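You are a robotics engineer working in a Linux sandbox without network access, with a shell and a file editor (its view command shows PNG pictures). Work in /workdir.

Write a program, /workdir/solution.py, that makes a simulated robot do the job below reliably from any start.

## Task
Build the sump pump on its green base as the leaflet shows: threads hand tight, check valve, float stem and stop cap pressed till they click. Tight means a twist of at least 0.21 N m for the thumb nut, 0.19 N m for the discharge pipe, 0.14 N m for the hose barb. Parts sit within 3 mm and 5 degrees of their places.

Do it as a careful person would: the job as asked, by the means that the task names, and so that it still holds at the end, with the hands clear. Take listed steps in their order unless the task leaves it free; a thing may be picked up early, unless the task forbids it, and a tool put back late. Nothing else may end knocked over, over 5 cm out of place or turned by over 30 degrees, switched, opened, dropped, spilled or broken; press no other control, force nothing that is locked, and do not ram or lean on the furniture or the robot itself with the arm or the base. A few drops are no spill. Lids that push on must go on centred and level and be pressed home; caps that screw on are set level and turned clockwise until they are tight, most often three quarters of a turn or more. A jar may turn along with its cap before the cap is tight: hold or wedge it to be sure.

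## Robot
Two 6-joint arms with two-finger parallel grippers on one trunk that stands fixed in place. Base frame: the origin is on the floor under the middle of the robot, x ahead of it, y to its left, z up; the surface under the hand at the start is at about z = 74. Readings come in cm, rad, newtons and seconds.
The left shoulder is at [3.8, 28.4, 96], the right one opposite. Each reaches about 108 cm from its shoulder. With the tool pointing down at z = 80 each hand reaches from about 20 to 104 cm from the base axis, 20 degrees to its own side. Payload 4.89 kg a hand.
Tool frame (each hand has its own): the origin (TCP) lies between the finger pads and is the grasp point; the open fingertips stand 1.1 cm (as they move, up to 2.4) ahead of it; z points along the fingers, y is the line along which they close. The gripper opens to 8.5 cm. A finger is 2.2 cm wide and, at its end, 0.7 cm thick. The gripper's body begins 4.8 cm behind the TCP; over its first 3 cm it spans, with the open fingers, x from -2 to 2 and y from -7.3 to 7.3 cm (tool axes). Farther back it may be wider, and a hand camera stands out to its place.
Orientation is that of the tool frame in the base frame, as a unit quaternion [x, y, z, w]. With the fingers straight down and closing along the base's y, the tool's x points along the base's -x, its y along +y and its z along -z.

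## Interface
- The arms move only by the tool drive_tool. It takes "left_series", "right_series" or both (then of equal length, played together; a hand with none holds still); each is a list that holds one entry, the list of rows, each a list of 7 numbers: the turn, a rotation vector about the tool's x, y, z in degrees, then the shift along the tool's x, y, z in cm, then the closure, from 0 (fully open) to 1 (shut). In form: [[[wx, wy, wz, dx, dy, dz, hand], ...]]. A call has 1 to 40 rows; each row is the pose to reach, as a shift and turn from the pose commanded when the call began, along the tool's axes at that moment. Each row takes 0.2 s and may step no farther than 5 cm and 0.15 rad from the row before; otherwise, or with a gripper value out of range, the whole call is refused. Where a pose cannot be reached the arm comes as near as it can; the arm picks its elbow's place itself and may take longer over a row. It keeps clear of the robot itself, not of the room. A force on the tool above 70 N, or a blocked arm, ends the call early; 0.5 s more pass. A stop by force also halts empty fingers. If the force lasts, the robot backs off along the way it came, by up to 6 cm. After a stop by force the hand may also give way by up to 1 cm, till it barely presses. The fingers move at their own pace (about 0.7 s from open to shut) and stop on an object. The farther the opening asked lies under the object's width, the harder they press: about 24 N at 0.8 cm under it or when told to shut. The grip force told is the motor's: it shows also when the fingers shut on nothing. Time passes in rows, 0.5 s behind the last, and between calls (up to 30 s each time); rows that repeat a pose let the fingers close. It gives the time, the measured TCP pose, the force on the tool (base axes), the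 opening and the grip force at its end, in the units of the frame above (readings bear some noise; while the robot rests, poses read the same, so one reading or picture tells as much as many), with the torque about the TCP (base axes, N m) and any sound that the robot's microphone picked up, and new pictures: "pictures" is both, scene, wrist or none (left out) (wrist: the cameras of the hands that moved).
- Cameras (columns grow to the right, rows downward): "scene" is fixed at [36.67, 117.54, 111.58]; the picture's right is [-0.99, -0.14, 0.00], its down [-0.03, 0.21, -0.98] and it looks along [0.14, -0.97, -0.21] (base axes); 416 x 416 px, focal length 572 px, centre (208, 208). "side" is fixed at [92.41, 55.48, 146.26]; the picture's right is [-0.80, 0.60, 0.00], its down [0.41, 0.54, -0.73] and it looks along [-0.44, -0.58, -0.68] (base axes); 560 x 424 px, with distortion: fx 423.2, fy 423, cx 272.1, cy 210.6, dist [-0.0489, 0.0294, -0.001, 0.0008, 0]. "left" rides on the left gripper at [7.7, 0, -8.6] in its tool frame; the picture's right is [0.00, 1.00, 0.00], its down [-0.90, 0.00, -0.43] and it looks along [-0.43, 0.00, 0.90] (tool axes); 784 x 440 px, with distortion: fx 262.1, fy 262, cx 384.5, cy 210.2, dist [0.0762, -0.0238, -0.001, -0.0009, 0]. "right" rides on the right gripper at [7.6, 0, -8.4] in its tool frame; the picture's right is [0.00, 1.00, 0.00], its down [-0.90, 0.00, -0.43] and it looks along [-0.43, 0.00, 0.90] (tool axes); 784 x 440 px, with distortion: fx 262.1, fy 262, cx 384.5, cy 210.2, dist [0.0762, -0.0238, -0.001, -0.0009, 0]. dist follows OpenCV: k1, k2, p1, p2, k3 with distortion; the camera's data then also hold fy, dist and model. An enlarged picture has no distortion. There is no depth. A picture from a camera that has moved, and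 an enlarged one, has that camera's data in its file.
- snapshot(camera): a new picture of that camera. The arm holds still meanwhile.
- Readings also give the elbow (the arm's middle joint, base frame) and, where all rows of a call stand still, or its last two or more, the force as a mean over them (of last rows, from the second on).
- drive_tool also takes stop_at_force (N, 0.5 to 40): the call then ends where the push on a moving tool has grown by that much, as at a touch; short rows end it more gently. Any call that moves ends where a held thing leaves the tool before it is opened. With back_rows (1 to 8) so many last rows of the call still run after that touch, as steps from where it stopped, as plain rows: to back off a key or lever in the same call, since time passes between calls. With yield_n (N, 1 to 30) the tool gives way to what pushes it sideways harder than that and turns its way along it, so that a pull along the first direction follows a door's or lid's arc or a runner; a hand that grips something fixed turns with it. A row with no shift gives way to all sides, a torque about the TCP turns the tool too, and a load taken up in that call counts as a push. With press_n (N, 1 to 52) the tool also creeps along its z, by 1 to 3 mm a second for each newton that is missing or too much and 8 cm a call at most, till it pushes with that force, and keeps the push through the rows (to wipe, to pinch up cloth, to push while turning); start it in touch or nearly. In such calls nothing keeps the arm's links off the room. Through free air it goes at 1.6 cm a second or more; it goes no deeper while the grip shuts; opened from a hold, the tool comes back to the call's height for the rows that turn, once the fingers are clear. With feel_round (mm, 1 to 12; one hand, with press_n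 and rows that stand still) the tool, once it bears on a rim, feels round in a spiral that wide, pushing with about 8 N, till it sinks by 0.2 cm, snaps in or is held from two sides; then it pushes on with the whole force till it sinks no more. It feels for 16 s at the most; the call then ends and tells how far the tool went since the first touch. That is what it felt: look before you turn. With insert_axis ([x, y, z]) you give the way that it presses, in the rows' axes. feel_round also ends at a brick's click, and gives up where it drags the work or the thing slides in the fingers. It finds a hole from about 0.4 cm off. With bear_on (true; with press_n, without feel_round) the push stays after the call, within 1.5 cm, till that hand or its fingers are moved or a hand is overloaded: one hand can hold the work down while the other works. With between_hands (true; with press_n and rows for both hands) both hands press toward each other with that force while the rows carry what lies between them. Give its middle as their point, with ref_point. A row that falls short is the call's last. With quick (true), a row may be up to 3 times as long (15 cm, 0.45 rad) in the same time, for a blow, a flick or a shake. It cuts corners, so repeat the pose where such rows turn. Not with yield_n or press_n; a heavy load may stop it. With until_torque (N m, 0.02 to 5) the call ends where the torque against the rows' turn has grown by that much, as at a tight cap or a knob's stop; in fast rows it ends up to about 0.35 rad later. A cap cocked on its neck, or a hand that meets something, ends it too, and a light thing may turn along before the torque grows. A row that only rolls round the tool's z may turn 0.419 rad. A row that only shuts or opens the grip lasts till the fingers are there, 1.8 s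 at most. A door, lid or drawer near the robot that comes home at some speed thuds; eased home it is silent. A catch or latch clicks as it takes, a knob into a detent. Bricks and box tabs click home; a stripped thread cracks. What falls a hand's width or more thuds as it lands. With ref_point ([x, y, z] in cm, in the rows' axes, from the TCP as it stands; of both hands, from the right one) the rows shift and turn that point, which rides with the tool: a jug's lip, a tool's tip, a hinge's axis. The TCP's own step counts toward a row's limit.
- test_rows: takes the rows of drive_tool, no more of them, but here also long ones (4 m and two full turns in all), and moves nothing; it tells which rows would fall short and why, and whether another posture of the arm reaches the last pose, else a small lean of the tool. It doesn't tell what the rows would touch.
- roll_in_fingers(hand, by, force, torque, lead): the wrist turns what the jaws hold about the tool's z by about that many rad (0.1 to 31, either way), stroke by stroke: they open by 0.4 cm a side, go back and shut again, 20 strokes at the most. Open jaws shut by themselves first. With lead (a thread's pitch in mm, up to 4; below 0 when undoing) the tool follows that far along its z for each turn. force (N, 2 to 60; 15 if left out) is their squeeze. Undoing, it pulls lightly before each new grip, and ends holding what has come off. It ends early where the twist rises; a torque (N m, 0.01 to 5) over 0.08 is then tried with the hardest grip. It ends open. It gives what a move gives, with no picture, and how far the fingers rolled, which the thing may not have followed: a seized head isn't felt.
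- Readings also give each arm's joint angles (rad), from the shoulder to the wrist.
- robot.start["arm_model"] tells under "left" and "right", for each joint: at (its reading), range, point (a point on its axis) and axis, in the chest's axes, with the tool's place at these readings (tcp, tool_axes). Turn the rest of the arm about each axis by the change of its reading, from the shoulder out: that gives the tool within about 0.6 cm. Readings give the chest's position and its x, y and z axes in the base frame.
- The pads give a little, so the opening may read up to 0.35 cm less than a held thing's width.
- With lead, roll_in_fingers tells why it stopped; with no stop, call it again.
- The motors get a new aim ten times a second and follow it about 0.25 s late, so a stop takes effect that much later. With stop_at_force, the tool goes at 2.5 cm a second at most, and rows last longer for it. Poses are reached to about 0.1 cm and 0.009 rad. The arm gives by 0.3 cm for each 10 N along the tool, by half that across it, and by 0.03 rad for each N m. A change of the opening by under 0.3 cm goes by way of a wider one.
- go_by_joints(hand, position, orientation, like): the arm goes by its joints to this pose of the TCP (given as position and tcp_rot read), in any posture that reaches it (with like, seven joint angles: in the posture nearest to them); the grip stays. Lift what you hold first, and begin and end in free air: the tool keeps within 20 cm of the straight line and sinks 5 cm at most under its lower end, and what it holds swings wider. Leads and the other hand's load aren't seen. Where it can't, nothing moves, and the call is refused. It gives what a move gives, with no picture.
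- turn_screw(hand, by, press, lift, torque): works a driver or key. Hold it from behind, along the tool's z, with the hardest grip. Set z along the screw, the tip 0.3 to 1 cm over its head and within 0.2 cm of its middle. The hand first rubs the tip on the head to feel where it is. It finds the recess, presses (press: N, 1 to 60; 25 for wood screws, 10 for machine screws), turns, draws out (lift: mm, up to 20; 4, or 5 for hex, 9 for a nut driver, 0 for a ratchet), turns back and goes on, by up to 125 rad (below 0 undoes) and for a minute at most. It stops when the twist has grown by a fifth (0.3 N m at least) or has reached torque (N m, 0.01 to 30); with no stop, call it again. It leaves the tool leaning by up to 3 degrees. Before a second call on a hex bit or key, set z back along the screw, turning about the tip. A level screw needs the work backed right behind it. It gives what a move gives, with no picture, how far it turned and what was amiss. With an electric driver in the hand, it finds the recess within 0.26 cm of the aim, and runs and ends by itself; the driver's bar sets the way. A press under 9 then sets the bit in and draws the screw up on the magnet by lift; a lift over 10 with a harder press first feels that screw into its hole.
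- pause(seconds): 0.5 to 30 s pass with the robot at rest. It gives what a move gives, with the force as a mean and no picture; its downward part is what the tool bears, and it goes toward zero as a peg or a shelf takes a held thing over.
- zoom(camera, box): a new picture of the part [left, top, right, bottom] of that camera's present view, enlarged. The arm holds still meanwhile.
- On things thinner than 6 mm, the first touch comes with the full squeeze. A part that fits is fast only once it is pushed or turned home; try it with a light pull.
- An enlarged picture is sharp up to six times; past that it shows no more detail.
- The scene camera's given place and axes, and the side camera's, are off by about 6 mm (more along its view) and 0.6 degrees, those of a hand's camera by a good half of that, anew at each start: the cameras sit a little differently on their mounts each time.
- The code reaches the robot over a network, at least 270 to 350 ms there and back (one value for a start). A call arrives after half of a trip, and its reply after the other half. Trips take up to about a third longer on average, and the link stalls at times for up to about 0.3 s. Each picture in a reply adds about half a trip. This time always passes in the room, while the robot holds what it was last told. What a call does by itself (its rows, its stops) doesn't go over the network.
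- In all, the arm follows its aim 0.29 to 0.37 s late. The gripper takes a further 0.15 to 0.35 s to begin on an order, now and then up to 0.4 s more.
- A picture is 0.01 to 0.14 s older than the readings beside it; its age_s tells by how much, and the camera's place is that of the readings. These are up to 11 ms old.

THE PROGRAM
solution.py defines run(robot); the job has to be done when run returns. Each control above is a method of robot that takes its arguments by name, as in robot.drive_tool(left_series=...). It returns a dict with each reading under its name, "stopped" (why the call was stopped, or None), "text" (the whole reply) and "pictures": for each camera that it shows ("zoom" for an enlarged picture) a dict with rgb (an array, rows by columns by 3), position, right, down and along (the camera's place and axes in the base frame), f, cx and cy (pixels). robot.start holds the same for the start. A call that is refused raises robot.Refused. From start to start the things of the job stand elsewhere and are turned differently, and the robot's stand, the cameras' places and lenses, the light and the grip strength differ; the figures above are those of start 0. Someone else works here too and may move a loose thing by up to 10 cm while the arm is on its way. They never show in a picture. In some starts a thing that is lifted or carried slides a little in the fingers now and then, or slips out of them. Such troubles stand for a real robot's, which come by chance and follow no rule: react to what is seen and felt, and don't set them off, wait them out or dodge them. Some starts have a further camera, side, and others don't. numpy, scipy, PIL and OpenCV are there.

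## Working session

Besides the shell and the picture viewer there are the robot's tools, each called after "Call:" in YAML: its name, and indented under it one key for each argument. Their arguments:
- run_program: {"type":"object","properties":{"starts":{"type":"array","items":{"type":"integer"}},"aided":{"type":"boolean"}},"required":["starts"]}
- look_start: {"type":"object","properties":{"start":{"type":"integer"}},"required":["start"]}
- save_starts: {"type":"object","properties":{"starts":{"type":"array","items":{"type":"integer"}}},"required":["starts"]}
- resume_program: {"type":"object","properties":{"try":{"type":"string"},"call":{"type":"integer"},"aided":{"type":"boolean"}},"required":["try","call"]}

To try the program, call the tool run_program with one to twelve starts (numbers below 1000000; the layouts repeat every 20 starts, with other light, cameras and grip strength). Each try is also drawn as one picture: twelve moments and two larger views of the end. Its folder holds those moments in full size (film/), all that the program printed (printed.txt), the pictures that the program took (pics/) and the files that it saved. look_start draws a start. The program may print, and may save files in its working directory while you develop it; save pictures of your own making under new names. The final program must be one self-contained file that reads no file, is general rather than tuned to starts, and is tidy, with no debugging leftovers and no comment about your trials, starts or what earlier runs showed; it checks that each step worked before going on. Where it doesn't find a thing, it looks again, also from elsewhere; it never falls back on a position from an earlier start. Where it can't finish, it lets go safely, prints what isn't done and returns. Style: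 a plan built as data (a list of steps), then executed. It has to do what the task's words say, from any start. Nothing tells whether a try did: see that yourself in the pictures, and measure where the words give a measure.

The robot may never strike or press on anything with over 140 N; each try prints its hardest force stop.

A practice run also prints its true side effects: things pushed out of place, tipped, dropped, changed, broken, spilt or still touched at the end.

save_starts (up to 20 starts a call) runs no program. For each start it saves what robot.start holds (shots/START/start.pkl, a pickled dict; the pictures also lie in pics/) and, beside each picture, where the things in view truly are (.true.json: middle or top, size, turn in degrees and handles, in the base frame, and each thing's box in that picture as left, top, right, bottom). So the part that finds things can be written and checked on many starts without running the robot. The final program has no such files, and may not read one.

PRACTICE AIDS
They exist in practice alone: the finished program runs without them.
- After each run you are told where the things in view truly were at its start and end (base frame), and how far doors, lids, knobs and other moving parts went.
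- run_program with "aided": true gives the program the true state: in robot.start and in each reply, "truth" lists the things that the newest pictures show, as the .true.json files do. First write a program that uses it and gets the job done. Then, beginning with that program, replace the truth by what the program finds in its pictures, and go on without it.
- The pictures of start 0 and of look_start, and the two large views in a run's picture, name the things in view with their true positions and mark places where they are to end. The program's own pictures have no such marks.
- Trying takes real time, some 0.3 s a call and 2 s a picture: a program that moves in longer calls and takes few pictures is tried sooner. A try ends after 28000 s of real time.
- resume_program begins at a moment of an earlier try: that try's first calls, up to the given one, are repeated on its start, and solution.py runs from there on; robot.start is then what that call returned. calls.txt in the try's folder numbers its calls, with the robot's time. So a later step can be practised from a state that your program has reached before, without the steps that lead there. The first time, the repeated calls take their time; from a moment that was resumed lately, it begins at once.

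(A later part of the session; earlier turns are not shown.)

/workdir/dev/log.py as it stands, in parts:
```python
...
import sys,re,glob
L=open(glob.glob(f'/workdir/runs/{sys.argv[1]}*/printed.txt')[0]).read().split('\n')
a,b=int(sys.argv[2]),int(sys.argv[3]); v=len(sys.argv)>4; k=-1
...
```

View /tmp/a.png

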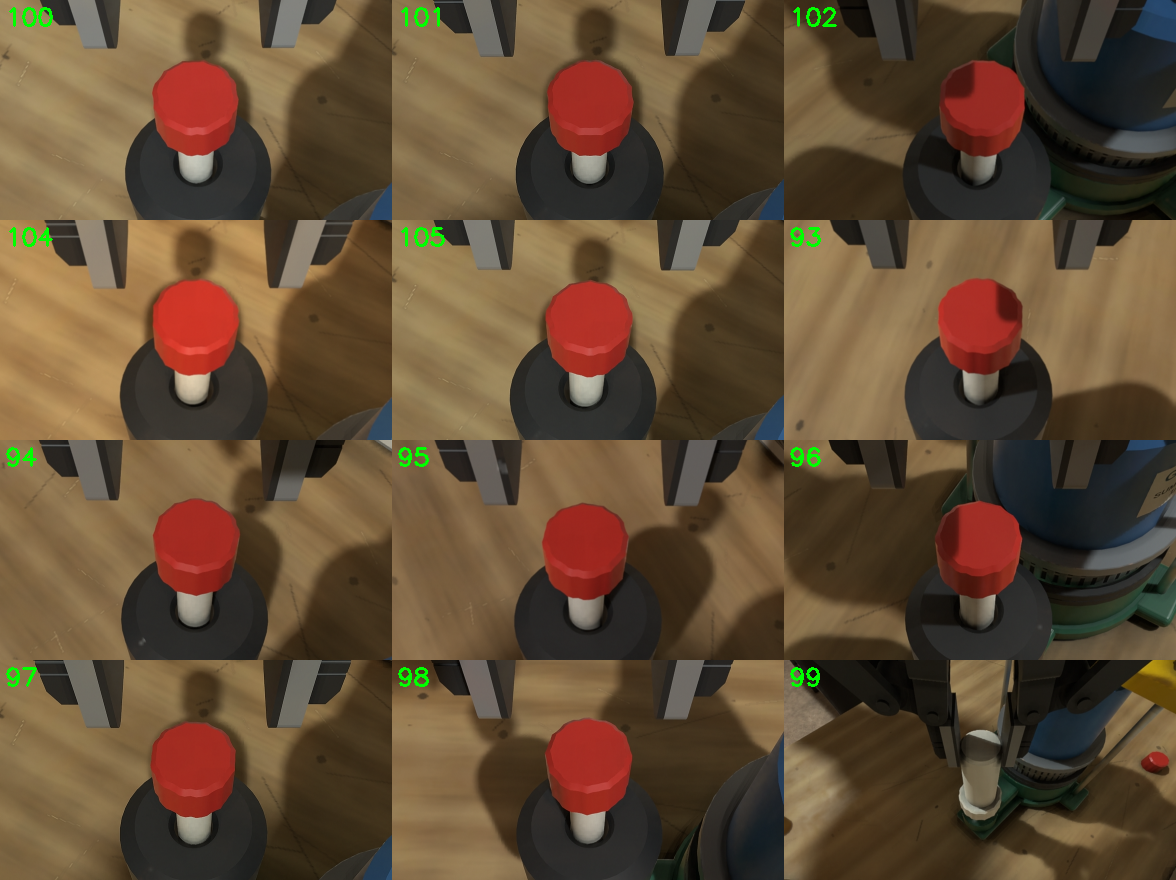

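Call:
run_program:
  starts: [99,107,108,109,111,113,115,116,118,120,122,123]

```text
start 99: the program ran to its end; ended at 1240 s after 534 calls; force stops 0; side effects: none; picture: runs/035_start99/film.png
truly, at the start (base frame, cm): thrust bush middle [59.9, 18.3, 74.4], turned 163.0 degrees; impeller middle [47.5, 14.5, 78.2], turned 8.0 degrees; inlet plate middle [62.0, 27.6, 75.3], turned -92.0 degrees; intake screen middle [49.8, 26.5, 75.4], turned 178.0 degrees; seal plate middle [75.6, 24.6, 75.4], turned -102.0 degrees; shaft seal middle [56.3, 8.8, 74.6], turned 51.0 degrees; pump motor middle [50.4, -15.9, 79.0], turned -106.0 degrees; pump yoke middle [46.8, 0.4, 74.5], turned 14.0 degrees; float spacer middle [50.0, -26.9, 75.5], turned -98.0 degrees; float middle [42.4, -27.8, 76.5], turned -128.0 degrees; thumb nut middle [78.9, -0.8, 74.7], turned 144.0 degrees; thumb nut middle [56.8, -3.9, 74.7], turned -161.0 degrees; discharge pipe middle [60.5, -22.7, 78.2], turned -42.0 degrees; check valve middle [58.9, -29.9, 77.0], turned -109.0 degrees; hose barb middle [75.1, -15.8, 76.5], turned -50.0 degrees; float stem middle [72.1, -25.0, 82.3], turned -128.0 degrees
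truly, at the end (base frame, cm): thrust bush middle [67.4, 0.5, 75.8], turned 148.0 degrees; impeller middle [67.5, 0.5, 80.4], turned -7.0 degrees; inlet plate middle [67.5, 0.5, 78.8], turned -138.0 degrees; intake screen middle [67.5, 0.5, 80.2], turned 133.0 degrees; seal plate middle [67.4, 0.5, 82.3], turned -132.0 degrees; shaft seal middle [67.4, 0.5, 82.9], turned 63.0 degrees; pump motor middle [67.5, 0.4, 87.3], turned -90.0 degrees; pump yoke middle [67.5, 0.4, 90.3], turned -90.0 degrees; float spacer middle [67.5, 10.2, 78.9], turned -75.0 degrees; float middle [67.4, 10.2, 82.9], turned -100.0 degrees; thumb nut middle [73.5, 0.5, 91.5], turned 51.0 degrees; thumb nut middle [61.5, 0.5, 91.5], turned -92.0 degrees; discharge pipe middle [67.5, -9.3, 81.7], turned -26.0 degrees; check valve middle [67.5, -9.3, 86.9], turned -80.0 degrees; hose barb middle [67.4, -9.4, 91.2], turned -36.0 degrees; float stem middle [67.5, 10.3, 82.9], turned -98.0 degrees
Trouble with the pump yoke: the pump yoke was not where it had been
The pump is built.

start 107: the program ran to its end; ended at 1214 s after 527 calls; force stops 0; side effects: none; picture: runs/035_start107/film.png
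truly, at the start (base frame, cm): thrust bush middle [56.4, 25.7, 74.4], turned -110.0 degrees; impeller middle [46.5, 24.7, 78.2], turned -109.0 degrees; inlet plate middle [56.3, 37.5, 75.3], turned -86.0 degrees; intake screen middle [42.7, 36.9, 75.4], turned -91.0 degrees; seal plate middle [72.2, 39.9, 75.4], turned -156.0 degrees; shaft seal middle [48.6, 6.2, 74.6], turned -49.0 degrees; pump motor middle [37.9, -5.0, 79.0], turned -121.0 degrees; pump yoke middle [42.0, 10.5, 74.5], turned 0.0 degrees; float spacer middle [63.1, -18.2, 75.5], turned -164.0 degrees; float middle [41.9, -16.8, 76.5], turned 26.0 degrees; thumb nut middle [76.6, 18.2, 74.7], turned -110.0 degrees; thumb nut middle [47.5, -1.1, 74.7], turned 65.0 degrees; discharge pipe middle [56.8, -11.6, 78.2], turned 83.0 degrees; check valve middle [76.4, -2.5, 77.0], turned 75.0 degrees; hose barb middle [63.3, -8.6, 76.5], turned -32.0 degrees; float stem middle [75.1, -15.6, 82.3], turned -63.0 degrees
truly, at the end (base frame, cm): thrust bush middle [62.5, 10.5, 75.8], turned -125.0 degrees; impeller middle [62.5, 10.5, 80.4], turned -124.0 degrees; inlet plate middle [62.5, 10.5, 78.8], turned -131.0 degrees; intake screen middle [62.4, 10.5, 80.2], turned -151.0 degrees; seal plate middle [62.4, 10.5, 82.3], turned -171.0 degrees; shaft seal middle [62.4, 10.5, 82.9], turned -63.0 degrees; pump motor middle [62.5, 10.5, 87.3], turned -90.0 degrees; pump yoke middle [62.6, 10.5, 90.3], turned 90.0 degrees; float spacer middle [62.5, 20.3, 78.9], turned -138.0 degrees; float middle [62.5, 20.2, 82.9], turned 55.0 degrees; thumb nut middle [68.5, 10.5, 91.5], turned -173.0 degrees; thumb nut middle [56.5, 10.5, 91.5], turned 115.0 degrees; discharge pipe middle [62.5, 0.7, 81.7], turned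 83.0 degrees; check valve middle [62.5, 0.7, 86.9], turned 74.0 degrees; hose barb middle [62.5, 0.7, 91.2], turned -19.0 degrees; float stem middle [62.5, 20.3, 82.9], turned -33.0 degrees
The pump is built.

start 108: the program ran to its end; ended at 1392 s after 581 calls; force stops 0; side effects: none; picture: runs/035_start108/film.png
truly, at the start (base frame, cm): thrust bush middle [49.5, 17.9, 74.4], turned -174.0 degrees; impeller middle [38.1, 16.4, 78.2], turned -89.0 degrees; inlet plate middle [51.9, 26.8, 75.3], turned 93.0 degrees; intake screen middle [39.5, 27.0, 75.4], turned -90.0 degrees; seal plate middle [66.1, 25.6, 75.4], turned 34.0 degrees; shaft seal middle [31.8, 12.0, 74.6], turned 105.0 degrees; pump motor middle [35.0, -17.6, 79.0], turned 139.0 degrees; pump yoke middle [38.0, 3.8, 74.5], turned 3.0 degrees; float spacer middle [68.4, -2.3, 75.5], turned 64.0 degrees; float middle [45.7, -18.2, 76.5], turned 9.0 degrees; thumb nut middle [45.0, -8.6, 74.7], turned -109.0 degrees; thumb nut middle [45.9, -2.3, 74.7], turned -89.0 degrees; discharge pipe middle [55.2, -19.4, 78.2], turned -174.0 degrees; check valve middle [47.9, -28.1, 77.0], turned -1.0 degrees; hose barb middle [69.5, 6.7, 76.5], turned -80.0 degrees; float stem middle [62.7, -18.6, 82.3], turned -84.0 degrees
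truly, at the end (base frame, cm): thrust bush middle [57.5, 0.4, 75.8], turned 171.0 degrees; impeller middle [57.5, 0.5, 80.4], turned -104.0 degrees; inlet plate middle [57.4, 0.5, 78.8], turned 63.0 degrees; intake screen middle [57.5, 0.5, 80.2], turned -90.0 degrees; seal plate middle [57.4, 0.4, 82.3], turned 6.0 degrees; shaft seal middle [57.5, 0.4, 82.9], turned 112.0 degrees; pump motor middle [57.5, 0.4, 87.3], turned -92.0 degrees; pump yoke middle [57.5, 0.5, 90.3], turned -90.0 degrees; float spacer middle [57.5, 10.3, 78.9], turned 48.0 degrees; float middle [57.4, 10.3, 82.9], turned 40.0 degrees; thumb nut middle [51.5, 0.5, 91.5], turned -79.0 degrees; thumb nut middle [63.5, 0.5, 91.5], turned 173.0 degrees; discharge pipe middle [57.5, -9.3, 81.7], turned -174.0 degrees; check valve middle [57.5, -9.3, 86.9], turned 27.0 degrees; hose barb middle [57.5, -9.3, 91.2], turned -96.0 degrees; float stem middle [57.5, 10.3, 82.9], turned -55.0 degrees
Trouble with the intake screen: the intake screen was not where it had been
Trouble with the shaft seal: something else was taken for the shaft seal
The pump is built.

start 109: the program ran to its end; ended at 1252 s after 549 calls; force stops 0; side effects: none; picture: runs/035_start109/film.png
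truly, at the start (base frame, cm): thrust bush middle [46.3, 10.4, 74.4], turned -133.0 degrees; impeller middle [38.3, 13.8, 78.2], turned -98.0 degrees; inlet plate middle [53.2, 26.9, 75.3], turned -82.0 degrees; intake screen middle [39.8, 26.7, 75.4], turned -110.0 degrees; seal plate middle [65.9, 21.6, 75.4], turned -90.0 degrees; shaft seal middle [31.4, 4.5, 74.6], turned -66.0 degrees; pump motor middle [40.1, -15.0, 79.0], turned -12.0 degrees; pump yoke middle [38.0, 0.3, 74.5], turned 3.0 degrees; float spacer middle [54.0, -14.6, 75.5], turned 83.0 degrees; float middle [33.1, -33.0, 76.5], turned -71.0 degrees; thumb nut middle [49.2, -26.4, 74.7], turned -57.0 degrees; thumb nut middle [70.7, 7.0, 74.7], turned 87.0 degrees; discharge pipe middle [40.6, -26.5, 78.2], turned 18.0 degrees; check valve middle [71.9, -20.6, 77.0], turned 160.0 degrees; hose barb middle [49.1, -15.9, 76.5], turned 170.0 degrees; float stem middle [58.2, -21.3, 82.3], turned -86.0 degrees
truly, at the end (base frame, cm): thrust bush middle [57.5, 0.5, 75.8], turned -133.0 degrees; impeller middle [57.4, 0.5, 80.4], turned -113.0 degrees; inlet plate middle [57.4, 0.4, 78.8], turned -112.0 degrees; intake screen middle [57.4, 0.4, 80.2], turned -171.0 degrees; seal plate middle [57.4, 0.5, 82.3], turned -122.0 degrees; shaft seal middle [57.4, 0.5, 82.9], turned -42.0 degrees; pump motor middle [57.5, 0.6, 87.3], turned -89.0 degrees; pump yoke middle [57.6, 0.6, 90.3], turned -90.0 degrees; float spacer middle [57.5, 10.3, 78.9], turned -150.0 degrees; float middle [57.4, 10.4, 82.9], turned -24.0 degrees; thumb nut middle [63.5, 0.5, 91.5], turned 123.0 degrees; thumb nut middle [51.5, 0.5, 91.5], turned 148.0 degrees; discharge pipe middle [57.5, -9.3, 81.7], turned 33.0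 degrees; check valve middle [57.5, -9.3, 86.9], turned 174.0 degrees; hose barb middle [57.5, -9.3, 91.2], turned -176.0 degrees; float stem middle [57.5, 10.3, 82.9], turned -57.0 degrees
Trouble with the shaft seal: something else was taken for the shaft seal
The pump is built.

start 111: the program ran to its end; ended at 1251 s after 557 calls; force stops 0; side effects: none; picture: runs/035_start111/film.png
truly, at the start (base frame, cm): thrust bush middle [71.8, 1.5, 74.4], turned -67.0 degrees; impeller middle [36.5, 14.5, 78.2], turned -97.0 degrees; inlet plate middle [52.8, 27.1, 75.3], turned -97.0 degrees; intake screen middle [38.1, 27.0, 75.4], turned -74.0 degrees; seal plate middle [66.7, 21.1, 75.4], turned 175.0 degrees; shaft seal middle [46.5, 13.8, 74.6], turned 80.0 degrees; pump motor middle [36.2, -14.4, 79.0], turned -93.0 degrees; pump yoke middle [37.8, 1.0, 74.5], turned 3.0 degrees; float spacer middle [46.1, -27.4, 75.5], turned -165.0 degrees; float middle [34.0, -24.5, 76.5], turned -177.0 degrees; thumb nut middle [44.8, -12.6, 74.7], turned 153.0 degrees; thumb nut middle [50.4, -18.4, 74.7], turned -73.0 degrees; discharge pipe middle [53.2, -32.2, 78.2], turned -67.0 degrees; check valve middle [57.6, -21.2, 77.0], turned 163.0 degrees; hose barb middle [69.8, -6.0, 76.5], turned 82.0 degrees; float stem middle [72.0, -19.8, 82.3], turned -86.0 degrees
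truly, at the end (base frame, cm): thrust bush middle [57.5, 0.5, 75.8], turned -67.0 degrees; impeller middle [57.5, 0.5, 80.4], turned -112.0 degrees; inlet plate middle [57.5, 0.5, 78.8], turned -125.0 degrees; intake screen middle [57.4, 0.5, 80.2], turned -14.0 degrees; seal plate middle [57.5, 0.5, 82.3], turned 146.0 degrees; shaft seal middle [57.5, 0.5, 82.9], turned 71.0 degrees; pump motor middle [57.5, 0.5, 87.3], turned -91.0 degrees; pump yoke middle [57.6, 0.6, 90.3], turned -90.0 degrees; float spacer middle [57.5, 10.2, 78.9], turned -120.0 degrees; float middle [57.5, 10.3, 82.9], turned -146.0 degrees; thumb nut middle [51.5, 0.5, 91.5], turned 168.0 degrees; thumb nut middle [63.5, 0.5, 91.5], turned 108.0 degrees; discharge pipe middle [57.5, -9.3, 81.7], turned -36.0 degrees; check valve middle [57.5, -9.3, 86.9], turned 176.0 degrees; hose barb middle [57.5, -9.3, 91.2], turned 80.0 degrees; float stem middle [57.5, 10.3, 82.9], turned -56.0 degrees
Trouble with the inlet plate: the inlet plate was not where it had been
The pump is built.

start 113: the program ran to its end; ended at 1313 s after 552 calls; force stops 0; side effects: none; picture: runs/035_start113/film.png
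truly, at the start (base frame, cm): thrust bush middle [49.6, 5.6, 74.4], turned 27.0 degrees; impeller middle [41.2, 10.6, 78.2], turned -81.0 degrees; inlet plate middle [57.5, 21.0, 75.3], turned -90.0 degrees; intake screen middle [42.8, 21.2, 75.4], turned 8.0 degrees; seal plate middle [71.0, 19.6, 75.4], turned -94.0 degrees; shaft seal middle [77.1, -16.7, 74.6], turned 74.0 degrees; pump motor middle [42.9, -19.7, 79.0], turned 8.0 degrees; pump yoke middle [40.7, -5.7, 74.5], turned 0.0 degrees; float spacer middle [71.2, -24.5, 75.5], turned 161.0 degrees; float middle [39.0, -30.4, 76.5], turned -35.0 degrees; thumb nut middle [51.1, -15.6, 74.7], turned 89.0 degrees; thumb nut middle [47.4, -3.7, 74.7], turned -62.0 degrees; discharge pipe middle [56.9, -24.9, 78.2], turned -175.0 degrees; check valve middle [51.4, -33.6, 77.0], turned -68.0 degrees; hose barb middle [64.9, -24.1, 76.5], turned 63.0 degrees; float stem middle [69.6, -32.6, 82.3], turned -86.0 degrees
truly, at the end (base frame, cm): thrust bush middle [62.5, -4.5, 75.8], turned 13.0 degrees; impeller middle [62.5, -4.5, 80.4], turned -97.0 degrees; inlet plate middle [62.5, -4.5, 78.8], turned -120.0 degrees; intake screen middle [62.5, -4.5, 80.2], turned -36.0 degrees; seal plate middle [62.5, -4.5, 82.3], turned -121.0 degrees; shaft seal middle [62.5, -4.5, 82.9], turned 87.0 degrees; pump motor middle [62.5, -4.5, 87.3], turned -89.0 degrees; pump yoke middle [62.5, -4.5, 90.3], turned -90.0 degrees; float spacer middle [62.5, 5.3, 78.9], turned 172.0 degrees; float middle [62.4, 5.3, 82.9], turned -6.0 degrees; thumb nut middle [68.5, -4.5, 91.5], turned -39.0 degrees; thumb nut middle [56.5, -4.5, 91.5], turned -32.0 degrees; discharge pipe middle [62.5, -14.3, 81.7], turned -174.0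 degrees; check valve middle [62.5, -14.3, 86.9], turned -38.0 degrees; hose barb middle [62.5, -14.3, 91.2], turned 78.0 degrees; float stem middle [62.5, 5.3, 82.9], turned -41.0 degrees
Trouble with the thumb nut: the thumb nut was not where it had been
The pump is built.

start 115: the program ran to its end; ended at 1175 s after 510 calls; force stops 0; side effects: none; picture: runs/035_start115/film.png
truly, at the start (base frame, cm): thrust bush middle [70.0, 6.3, 74.4], turned 170.0 degrees; impeller middle [42.6, 10.1, 78.2], turned -73.0 degrees; inlet plate middle [51.3, 22.1, 75.3], turned -84.0 degrees; intake screen middle [38.3, 21.8, 75.4], turned 163.0 degrees; seal plate middle [65.2, 18.8, 75.4], turned -92.0 degrees; shaft seal middle [50.3, 12.5, 74.6], turned -48.0 degrees; pump motor middle [38.5, -19.9, 79.0], turned -87.0 degrees; pump yoke middle [38.5, -3.6, 74.5], turned 6.0 degrees; float spacer middle [47.8, -34.0, 75.5], turned -69.0 degrees; float middle [36.0, -29.9, 76.5], turned -77.0 degrees; thumb nut middle [46.2, -1.2, 74.7], turned 138.0 degrees; thumb nut middle [49.0, -21.9, 74.7], turned -11.0 degrees; discharge pipe middle [70.8, -20.0, 78.2], turned 16.0 degrees; check valve middle [57.2, -23.2, 77.0], turned 149.0 degrees; hose barb middle [70.0, -8.8, 76.5], turned 27.0 degrees; float stem middle [65.4, -28.6, 82.3], turned -92.0 degrees
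truly, at the end (base frame, cm): thrust bush middle [57.5, -4.5, 75.8], turned 170.0 degrees; impeller middle [57.5, -4.5, 80.4], turned -88.0 degrees; inlet plate middle [57.5, -4.5, 78.8], turned -114.0 degrees; intake screen middle [57.5, -4.5, 80.2], turned -136.0 degrees; seal plate middle [57.5, -4.5, 82.3], turned -121.0 degrees; shaft seal middle [57.5, -4.5, 82.9], turned -58.0 degrees; pump motor middle [57.4, -4.5, 87.3], turned -88.0 degrees; pump yoke middle [57.5, -4.5, 90.3], turned -90.0 degrees; float spacer middle [57.4, 5.3, 78.9], turned -31.0 degrees; float middle [57.4, 5.3, 82.9], turned -31.0 degrees; thumb nut middle [51.5, -4.5, 91.6], turned -173.0 degrees; thumb nut middle [63.5, -4.5, 91.5], turned -99.0 degrees; discharge pipe middle [57.5, -14.3, 81.7], turned 31.0 degrees; check valve middle [57.5, -14.3, 86.9], turned 133.0 degrees; hose barb middle [57.5, -14.3, 91.2], turned 26.0 degrees; float stem middle [57.5, 5.3, 82.9], turned -61.0 degrees
The pump is built.

start 116: the program ran to its end; ended at 1190 s after 529 calls; force stops 0; side effects: none; picture: runs/035_start116/film.png
truly, at the start (base frame, cm): thrust bush middle [61.0, 28.8, 74.4], turned -40.0 degrees; impeller middle [39.7, 23.8, 78.2], turned 170.0 degrees; inlet plate middle [59.6, 37.9, 75.3], turned -89.0 degrees; intake screen middle [42.8, 36.9, 75.4], turned -88.0 degrees; seal plate middle [71.7, 29.6, 75.4], turned -90.0 degrees; shaft seal middle [37.1, -4.5, 74.6], turned 72.0 degrees; pump motor middle [49.0, -6.9, 79.0], turned -89.0 degrees; pump yoke middle [42.0, 10.5, 74.5], turned 0.0 degrees; float spacer middle [74.1, 0.3, 75.5], turned -90.0 degrees; float middle [44.2, -16.5, 76.5], turned 163.0 degrees; thumb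 nut middle [49.6, 11.9, 74.7], turned -93.0 degrees; thumb nut middle [58.7, -4.7, 74.7], turned -25.0 degrees; discharge pipe middle [51.1, 23.6, 78.2], turned -75.0 degrees; check valve middle [53.1, -18.1, 77.0], turned -33.0 degrees; hose barb middle [75.2, -8.5, 76.5], turned -35.0 degrees; float stem middle [65.0, -13.3, 82.3], turned -71.0 degrees
truly, at the end (base frame, cm): thrust bush middle [62.5, 10.5, 75.8], turned -26.0 degrees; impeller middle [62.4, 10.5, 80.5], turned 155.0 degrees; inlet plate middle [62.5, 10.5, 78.8], turned -104.0 degrees; intake screen middle [62.4, 10.5, 80.2], turned -150.0 degrees; seal plate middle [62.4, 10.5, 82.3], turned -120.0 degrees; shaft seal middle [62.4, 10.4, 82.9], turned 91.0 degrees; pump motor middle [62.4, 10.5, 87.3], turned -91.0 degrees; pump yoke middle [62.5, 10.6, 90.3], turned 90.0 degrees; float spacer middle [62.5, 20.3, 78.9], turned -78.0 degrees; float middle [62.5, 20.2, 82.9], turned -166.0 degrees; thumb nut middle [56.5, 10.5, 91.5], turned 102.0 degrees; thumb nut middle [68.5, 10.5, 91.5], turned 98.0 degrees; discharge pipe middle [62.5, 0.7, 81.7], turned -105.0 degrees; check valve middle [62.5, 0.7, 86.9], turned -19.0 degrees; hose barb middle [62.5, 0.7, 91.2], turned -21.0 degrees; float stem middle [62.5, 20.3, 82.9], turned -40.0 degrees
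The pump is built.

start 118: the program ran to its end; ended at 1327 s after 584 calls; force stops 0; side effects: none; picture: runs/035_start118/film.png
truly, at the start (base frame, cm): thrust bush middle [64.4, 21.3, 74.4], turned 112.0 degrees; impeller middle [55.3, 20.4, 78.2], turned -97.0 degrees; inlet plate middle [69.1, 30.9, 75.3], turned -85.0 degrees; intake screen middle [53.2, 30.7, 75.4], turned -177.0 degrees; seal plate middle [82.8, 29.3, 75.4], turned -74.0 degrees; shaft seal middle [60.5, 8.4, 74.6], turned -3.0 degrees; pump motor middle [52.8, -8.2, 79.0], turned 178.0 degrees; pump yoke middle [51.3, 7.3, 74.5], turned 1.0 degrees; float spacer middle [89.3, 7.9, 75.5], turned 30.0 degrees; float middle [59.4, -27.1, 76.5], turned 151.0 degrees; thumb nut middle [57.7, 1.5, 74.7], turned 0.0 degrees; thumb nut middle [83.4, 14.4, 74.7], turned -96.0 degrees; discharge pipe middle [73.5, -12.3, 78.2], turned 171.0 degrees; check valve middle [52.9, -16.8, 77.0], turned -101.0 degrees; hose barb middle [73.1, -22.0, 76.5], turned -36.0 degrees; float stem middle [85.0, -13.6, 82.3], turned -68.0 degrees
truly, at the end (base frame, cm): thrust bush middle [72.5, 5.5, 75.8], turned 112.0 degrees; impeller middle [72.5, 5.5, 80.4], turned -111.0 degrees; inlet plate middle [72.4, 5.5, 78.8], turned -115.0 degrees; intake screen middle [72.5, 5.6, 80.2], turned 138.0 degrees; seal plate middle [72.5, 5.5, 82.3], turned -103.0 degrees; shaft seal middle [72.5, 5.5, 82.9], turned 13.0 degrees; pump motor middle [72.5, 5.5, 87.3], turned -91.0 degrees; pump yoke middle [72.4, 5.5, 90.3], turned 90.0 degrees; float spacer middle [72.5, 15.3, 78.9], turned 0.0 degrees; float middle [72.6, 15.2, 82.9], turned 175.0 degrees; thumb nut middle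 [66.5, 5.5, 91.5], turned 30.0 degrees; thumb nut middle [78.5, 5.5, 91.5], turned -149.0 degrees; discharge pipe middle [72.5, -4.3, 81.7], turned -173.0 degrees; check valve middle [72.5, -4.3, 86.9], turned -87.0 degrees; hose barb middle [72.5, -4.3, 91.2], turned -20.0 degrees; float stem middle [72.5, 15.3, 82.9], turned -37.0 degrees
Trouble with the seal plate: the seal plate slipped out of the fingers
Trouble with the float: the float slipped out of the fingers
The pump is built.

start 120: the program ran to its end; ended at 1318 s after 573 calls; force stops 0; side effects: none; picture: runs/035_start120/film.png
truly, at the start (base frame, cm): thrust bush middle [67.7, 16.4, 74.4], turned -15.0 degrees; impeller middle [49.4, 16.8, 78.2], turned -104.0 degrees; inlet plate middle [63.1, 27.2, 75.3], turned -83.0 degrees; intake screen middle [48.6, 27.2, 75.4], turned -88.0 degrees; seal plate middle [77.2, 20.9, 75.4], turned -3.0 degrees; shaft seal middle [79.6, 5.6, 74.6], turned 17.0 degrees; pump motor middle [49.9, -13.0, 79.0], turned 177.0 degrees; pump yoke middle [46.2, 1.5, 74.5], turned -8.0 degrees; float spacer middle [54.3, -5.4, 75.5], turned -157.0 degrees; float middle [45.0, -26.4, 76.5], turned 81.0 degrees; thumb nut middle [54.6, 4.4, 74.7], turned -58.0 degrees; thumb nut middle [79.2, -0.7, 74.7], turned 118.0 degrees; discharge pipe middle [60.1, -19.5, 78.2], turned -71.0 degrees; check valve middle [53.0, -22.6, 77.0], turned -70.0 degrees; hose barb middle [76.0, -17.6, 76.5], turned 3.0 degrees; float stem middle [73.1, -25.1, 82.3], turned -74.0 degrees
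truly, at the end (base frame, cm): thrust bush middle [67.5, 0.5, 75.8], turned -29.0 degrees; impeller middle [67.5, 0.5, 80.4], turned -121.0 degrees; inlet plate middle [67.5, 0.5, 78.8], turned -113.0 degrees; intake screen middle [67.5, 0.5, 80.2], turned -149.0 degrees; seal plate middle [67.5, 0.4, 82.3], turned -31.0 degrees; shaft seal middle [67.5, 0.4, 82.9], turned -37.0 degrees; pump motor middle [67.4, 0.5, 87.3], turned -92.0 degrees; pump yoke middle [67.5, 0.5, 90.3], turned -91.0 degrees; float spacer middle [67.6, 10.3, 78.9], turned -164.0 degrees; float middle [67.5, 10.3, 82.9], turned 110.0 degrees; thumb nut middle [61.5, 0.5, 91.5], turned 8.0 degrees; thumb nut middle [73.5, 0.5, 91.5], turned -2.0 degrees; discharge pipe middle [67.5, -9.3, 81.7], turned -49.0 degrees; check valve middle [67.5, -9.3, 86.9], turned -56.0 degrees; hose barb middle [67.5, -9.3, 91.3], turned 6.0 degrees; float stem middle [67.5, 10.3, 82.9], turned -45.0 degrees
Trouble with the impeller: the impeller was not where it had been
The pump is built.

start 122: the program ran to its end; ended at 1184 s after 511 calls; force stops 0; side effects: none; picture: runs/035_start122/film.png
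truly, at the start (base frame, cm): thrust bush middle [34.7, 7.9, 74.4], turned -111.0 degrees; impeller middle [36.8, 20.5, 78.2], turned -92.0 degrees; inlet plate middle [51.0, 30.7, 75.3], turned -92.0 degrees; intake screen middle [38.0, 30.4, 75.4], turned -93.0 degrees; seal plate middle [66.4, 33.7, 75.4], turned 149.0 degrees; shaft seal middle [51.0, -22.9, 74.6], turned -80.0 degrees; pump motor middle [35.5, -9.2, 79.0], turned 89.0 degrees; pump yoke middle [43.4, 4.9, 74.5], turned -13.0 degrees; float spacer middle [44.5, -14.4, 75.5], turned 64.0 degrees; float middle [41.9, -22.7, 76.5], turned 35.0 degrees; thumb nut middle [60.4, -14.3, 74.7], turned -28.0 degrees; thumb nut middle [69.6, 12.6, 74.7], turned 22.0 degrees; discharge pipe middle [72.6, -15.3, 78.2], turned 178.0 degrees; check valve middle [53.1, -12.4, 77.0], turned -65.0 degrees; hose barb middle [46.0, -8.0, 76.5], turned 8.0 degrees; float stem middle [65.1, -22.7, 82.3], turned -94.0 degrees
truly, at the end (base frame, cm): thrust bush middle [57.5, 5.5, 75.8], turned -126.0 degrees; impeller middle [57.5, 5.5, 80.4], turned -106.0 degrees; inlet plate middle [57.5, 5.5, 78.8], turned -122.0 degrees; intake screen middle [57.4, 5.5, 80.2], turned -47.0 degrees; seal plate middle [57.5, 5.5, 82.3], turned 147.0 degrees; shaft seal middle [57.5, 5.5, 82.9], turned -63.0 degrees; pump motor middle [57.5, 5.5, 87.3], turned -89.0 degrees; pump yoke middle [57.4, 5.5, 90.3], turned -90.0 degrees; float spacer middle [57.4, 15.2, 78.9], turned 99.0 degrees; float middle [57.5, 15.2, 82.9], turned 67.0 degrees; thumb nut middle [63.5, 5.5, 91.5], turned -41.0 degrees; thumb nut middle [51.5, 5.5, 91.5], turned 71.0 degrees; discharge pipe middle [57.5, -4.3, 81.7], turned -167.0 degrees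; check valve middle [57.5, -4.3, 86.9], turned -36.0 degrees; hose barb middle [57.5, -4.3, 91.2], turned 7.0 degrees; float stem middle [57.5, 15.3, 82.9], turned -63.0 degrees
The pump is built.

start 123: the program ran to its end; ended at 1112 s after 497 calls; force stops 0; side effects: none; picture: runs/035_start123/film.png
truly, at the start (base frame, cm): thrust bush middle [51.4, -6.4, 74.4], turned 83.0 degrees; impeller middle [42.1, 4.8, 78.2], turned 60.0 degrees; inlet plate middle [55.6, 11.7, 75.3], turned -89.0 degrees; intake screen middle [42.8, 17.6, 75.4], turned -93.0 degrees; seal plate middle [69.9, 12.5, 75.4], turned -87.0 degrees; shaft seal middle [49.0, -12.9, 74.6], turned -30.0 degrees; pump motor middle [43.0, -25.5, 79.0], turned 15.0 degrees; pump yoke middle [43.2, -11.2, 74.5], turned 1.0 degrees; float spacer middle [72.9, -15.9, 75.5], turned -72.0 degrees; float middle [46.2, -38.0, 76.5], turned -177.0 degrees; thumb nut middle [77.1, -7.2, 74.7], turned -177.0 degrees; thumb nut middle [37.6, -37.6, 74.7], turned -117.0 degrees; discharge pipe middle [52.1, -31.0, 78.2], turned -178.0 degrees; check valve middle [59.4, -30.9, 77.0], turned -36.0 degrees; hose barb middle [67.3, -26.7, 76.5], turned 119.0 degrees; float stem middle [79.7, -33.6, 82.3], turned -106.0 degrees
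truly, at the end (base frame, cm): thrust bush middle [62.5, -9.5, 75.8], turned 113.0 degrees; impeller middle [62.5, -9.6, 80.4], turned 45.0 degrees; inlet plate middle [62.5, -9.5, 78.8], turned -104.0 degrees; intake screen middle [62.5, -9.5, 80.2], turned -154.0 degrees; seal plate middle [62.5, -9.5, 82.3], turned -118.0 degrees; shaft seal middle [62.5, -9.5, 82.9], turned -5.0 degrees; pump motor middle [62.4, -9.5, 87.3], turned -88.0 degrees; pump yoke middle [62.5, -9.5, 90.3], turned -90.0 degrees; float spacer middle [62.5, 0.3, 78.9], turned -65.0 degrees; float middle [62.4, 0.4, 82.9], turned -147.0 degrees; thumb nut middle [56.5, -9.5, 91.5], turned -75.0 degrees; thumb nut middle [68.5, -9.5, 91.5], turned -169.0 degrees; discharge pipe middle [62.5, -19.3, 81.7], turned -178.0 degrees; check valve middle [62.5, -19.3, 86.9], turned -21.0 degrees; hose barb middle [62.5, -19.3, 91.2], turned 134.0 degrees; float stem middle [62.5, 0.3, 82.9], turned -76.0 degrees
The pump is built.
```

```bash
cd /workdir; cp solution.py dev/solution_035.py; grep -n "^NUT" -A4 src/b_kit.py; grep -c slipped runs/*/printed.txt | grep -v ":0" | sed 's/runs\///; s/\/printed.txt//' | tr '\n' ' '
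cat > dev/caps.py <<'E'
import cv2,numpy as np,glob,sys
ims=[]
for r in sorted(glob.glob('/workdir/runs/'+sys.argv[1]+'_*')):
    f=sorted(glob.glob(r+'/pics/*_zoom.png'),key=lambda s:int(s.split('/')[-1].split('_')[0]))
    if not f: continue
    im=np.ascontiguousarray(cv2.imread(f[-1])[::-1,::-1]); im=cv2.resize(im,(294,165),interpolation=cv2.INTER_AREA); cv2.putText(im,r.split('start')[-1],(5,25),0,0.8,(0,255,0),2); ims.append(im)
while len(ims)%4: ims.append(ims[0]*0)
cv2.imwrite('/tmp/a.png',np.vstack([np.hstack(ims[i:i+4]) for i in range(0,len(ims),4)]))
E
python3 dev/caps.py 035
```

```text
107:NUT = Kind("thumb nut", turned((0.34, 0), (0.78, 0), (0.78, 0.5), (1.47, 0.5), (1.47, 1.49), (0.34, 1.49)),
108-           [(1.47, 1.5), (0.32, 1.5)], (0.95, 1.5), "brass", 3.0, 0.35)
109-PIPE = Kind("discharge pipe", turned((0, 0), (1.87, 0), (1.87, 1.65), (1.74, 1.8), (1.34, 1.8), (1.34, 8.3),
110-                                     (1.14, 8.5), (0, 8.5)),
111-            [(1.3, 8.35)], (0.7, 8.5), "white", 2.7, 6.0)
021_start40:1 023_start28:1 023_start32:2 023_start33:2 023_start45:1 024_start47:4 024_start48:2 024_start49:2 024_start51:2 024_start52:2 024_start56:2 025_start52:2 026_start58:4 026_start62:4 026_start63:2 026_start64:4 027_start110:6 027_start114:2 027_start117:4 028_start114:2 029_start73:3 029_start75:1 029_start77:2 029_start78:1 030_start78:2 030_start84:1 030_start87:1 030_start88:1 030_start91:2 033_start96:1 033_start98:1 035_start118:2 
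```

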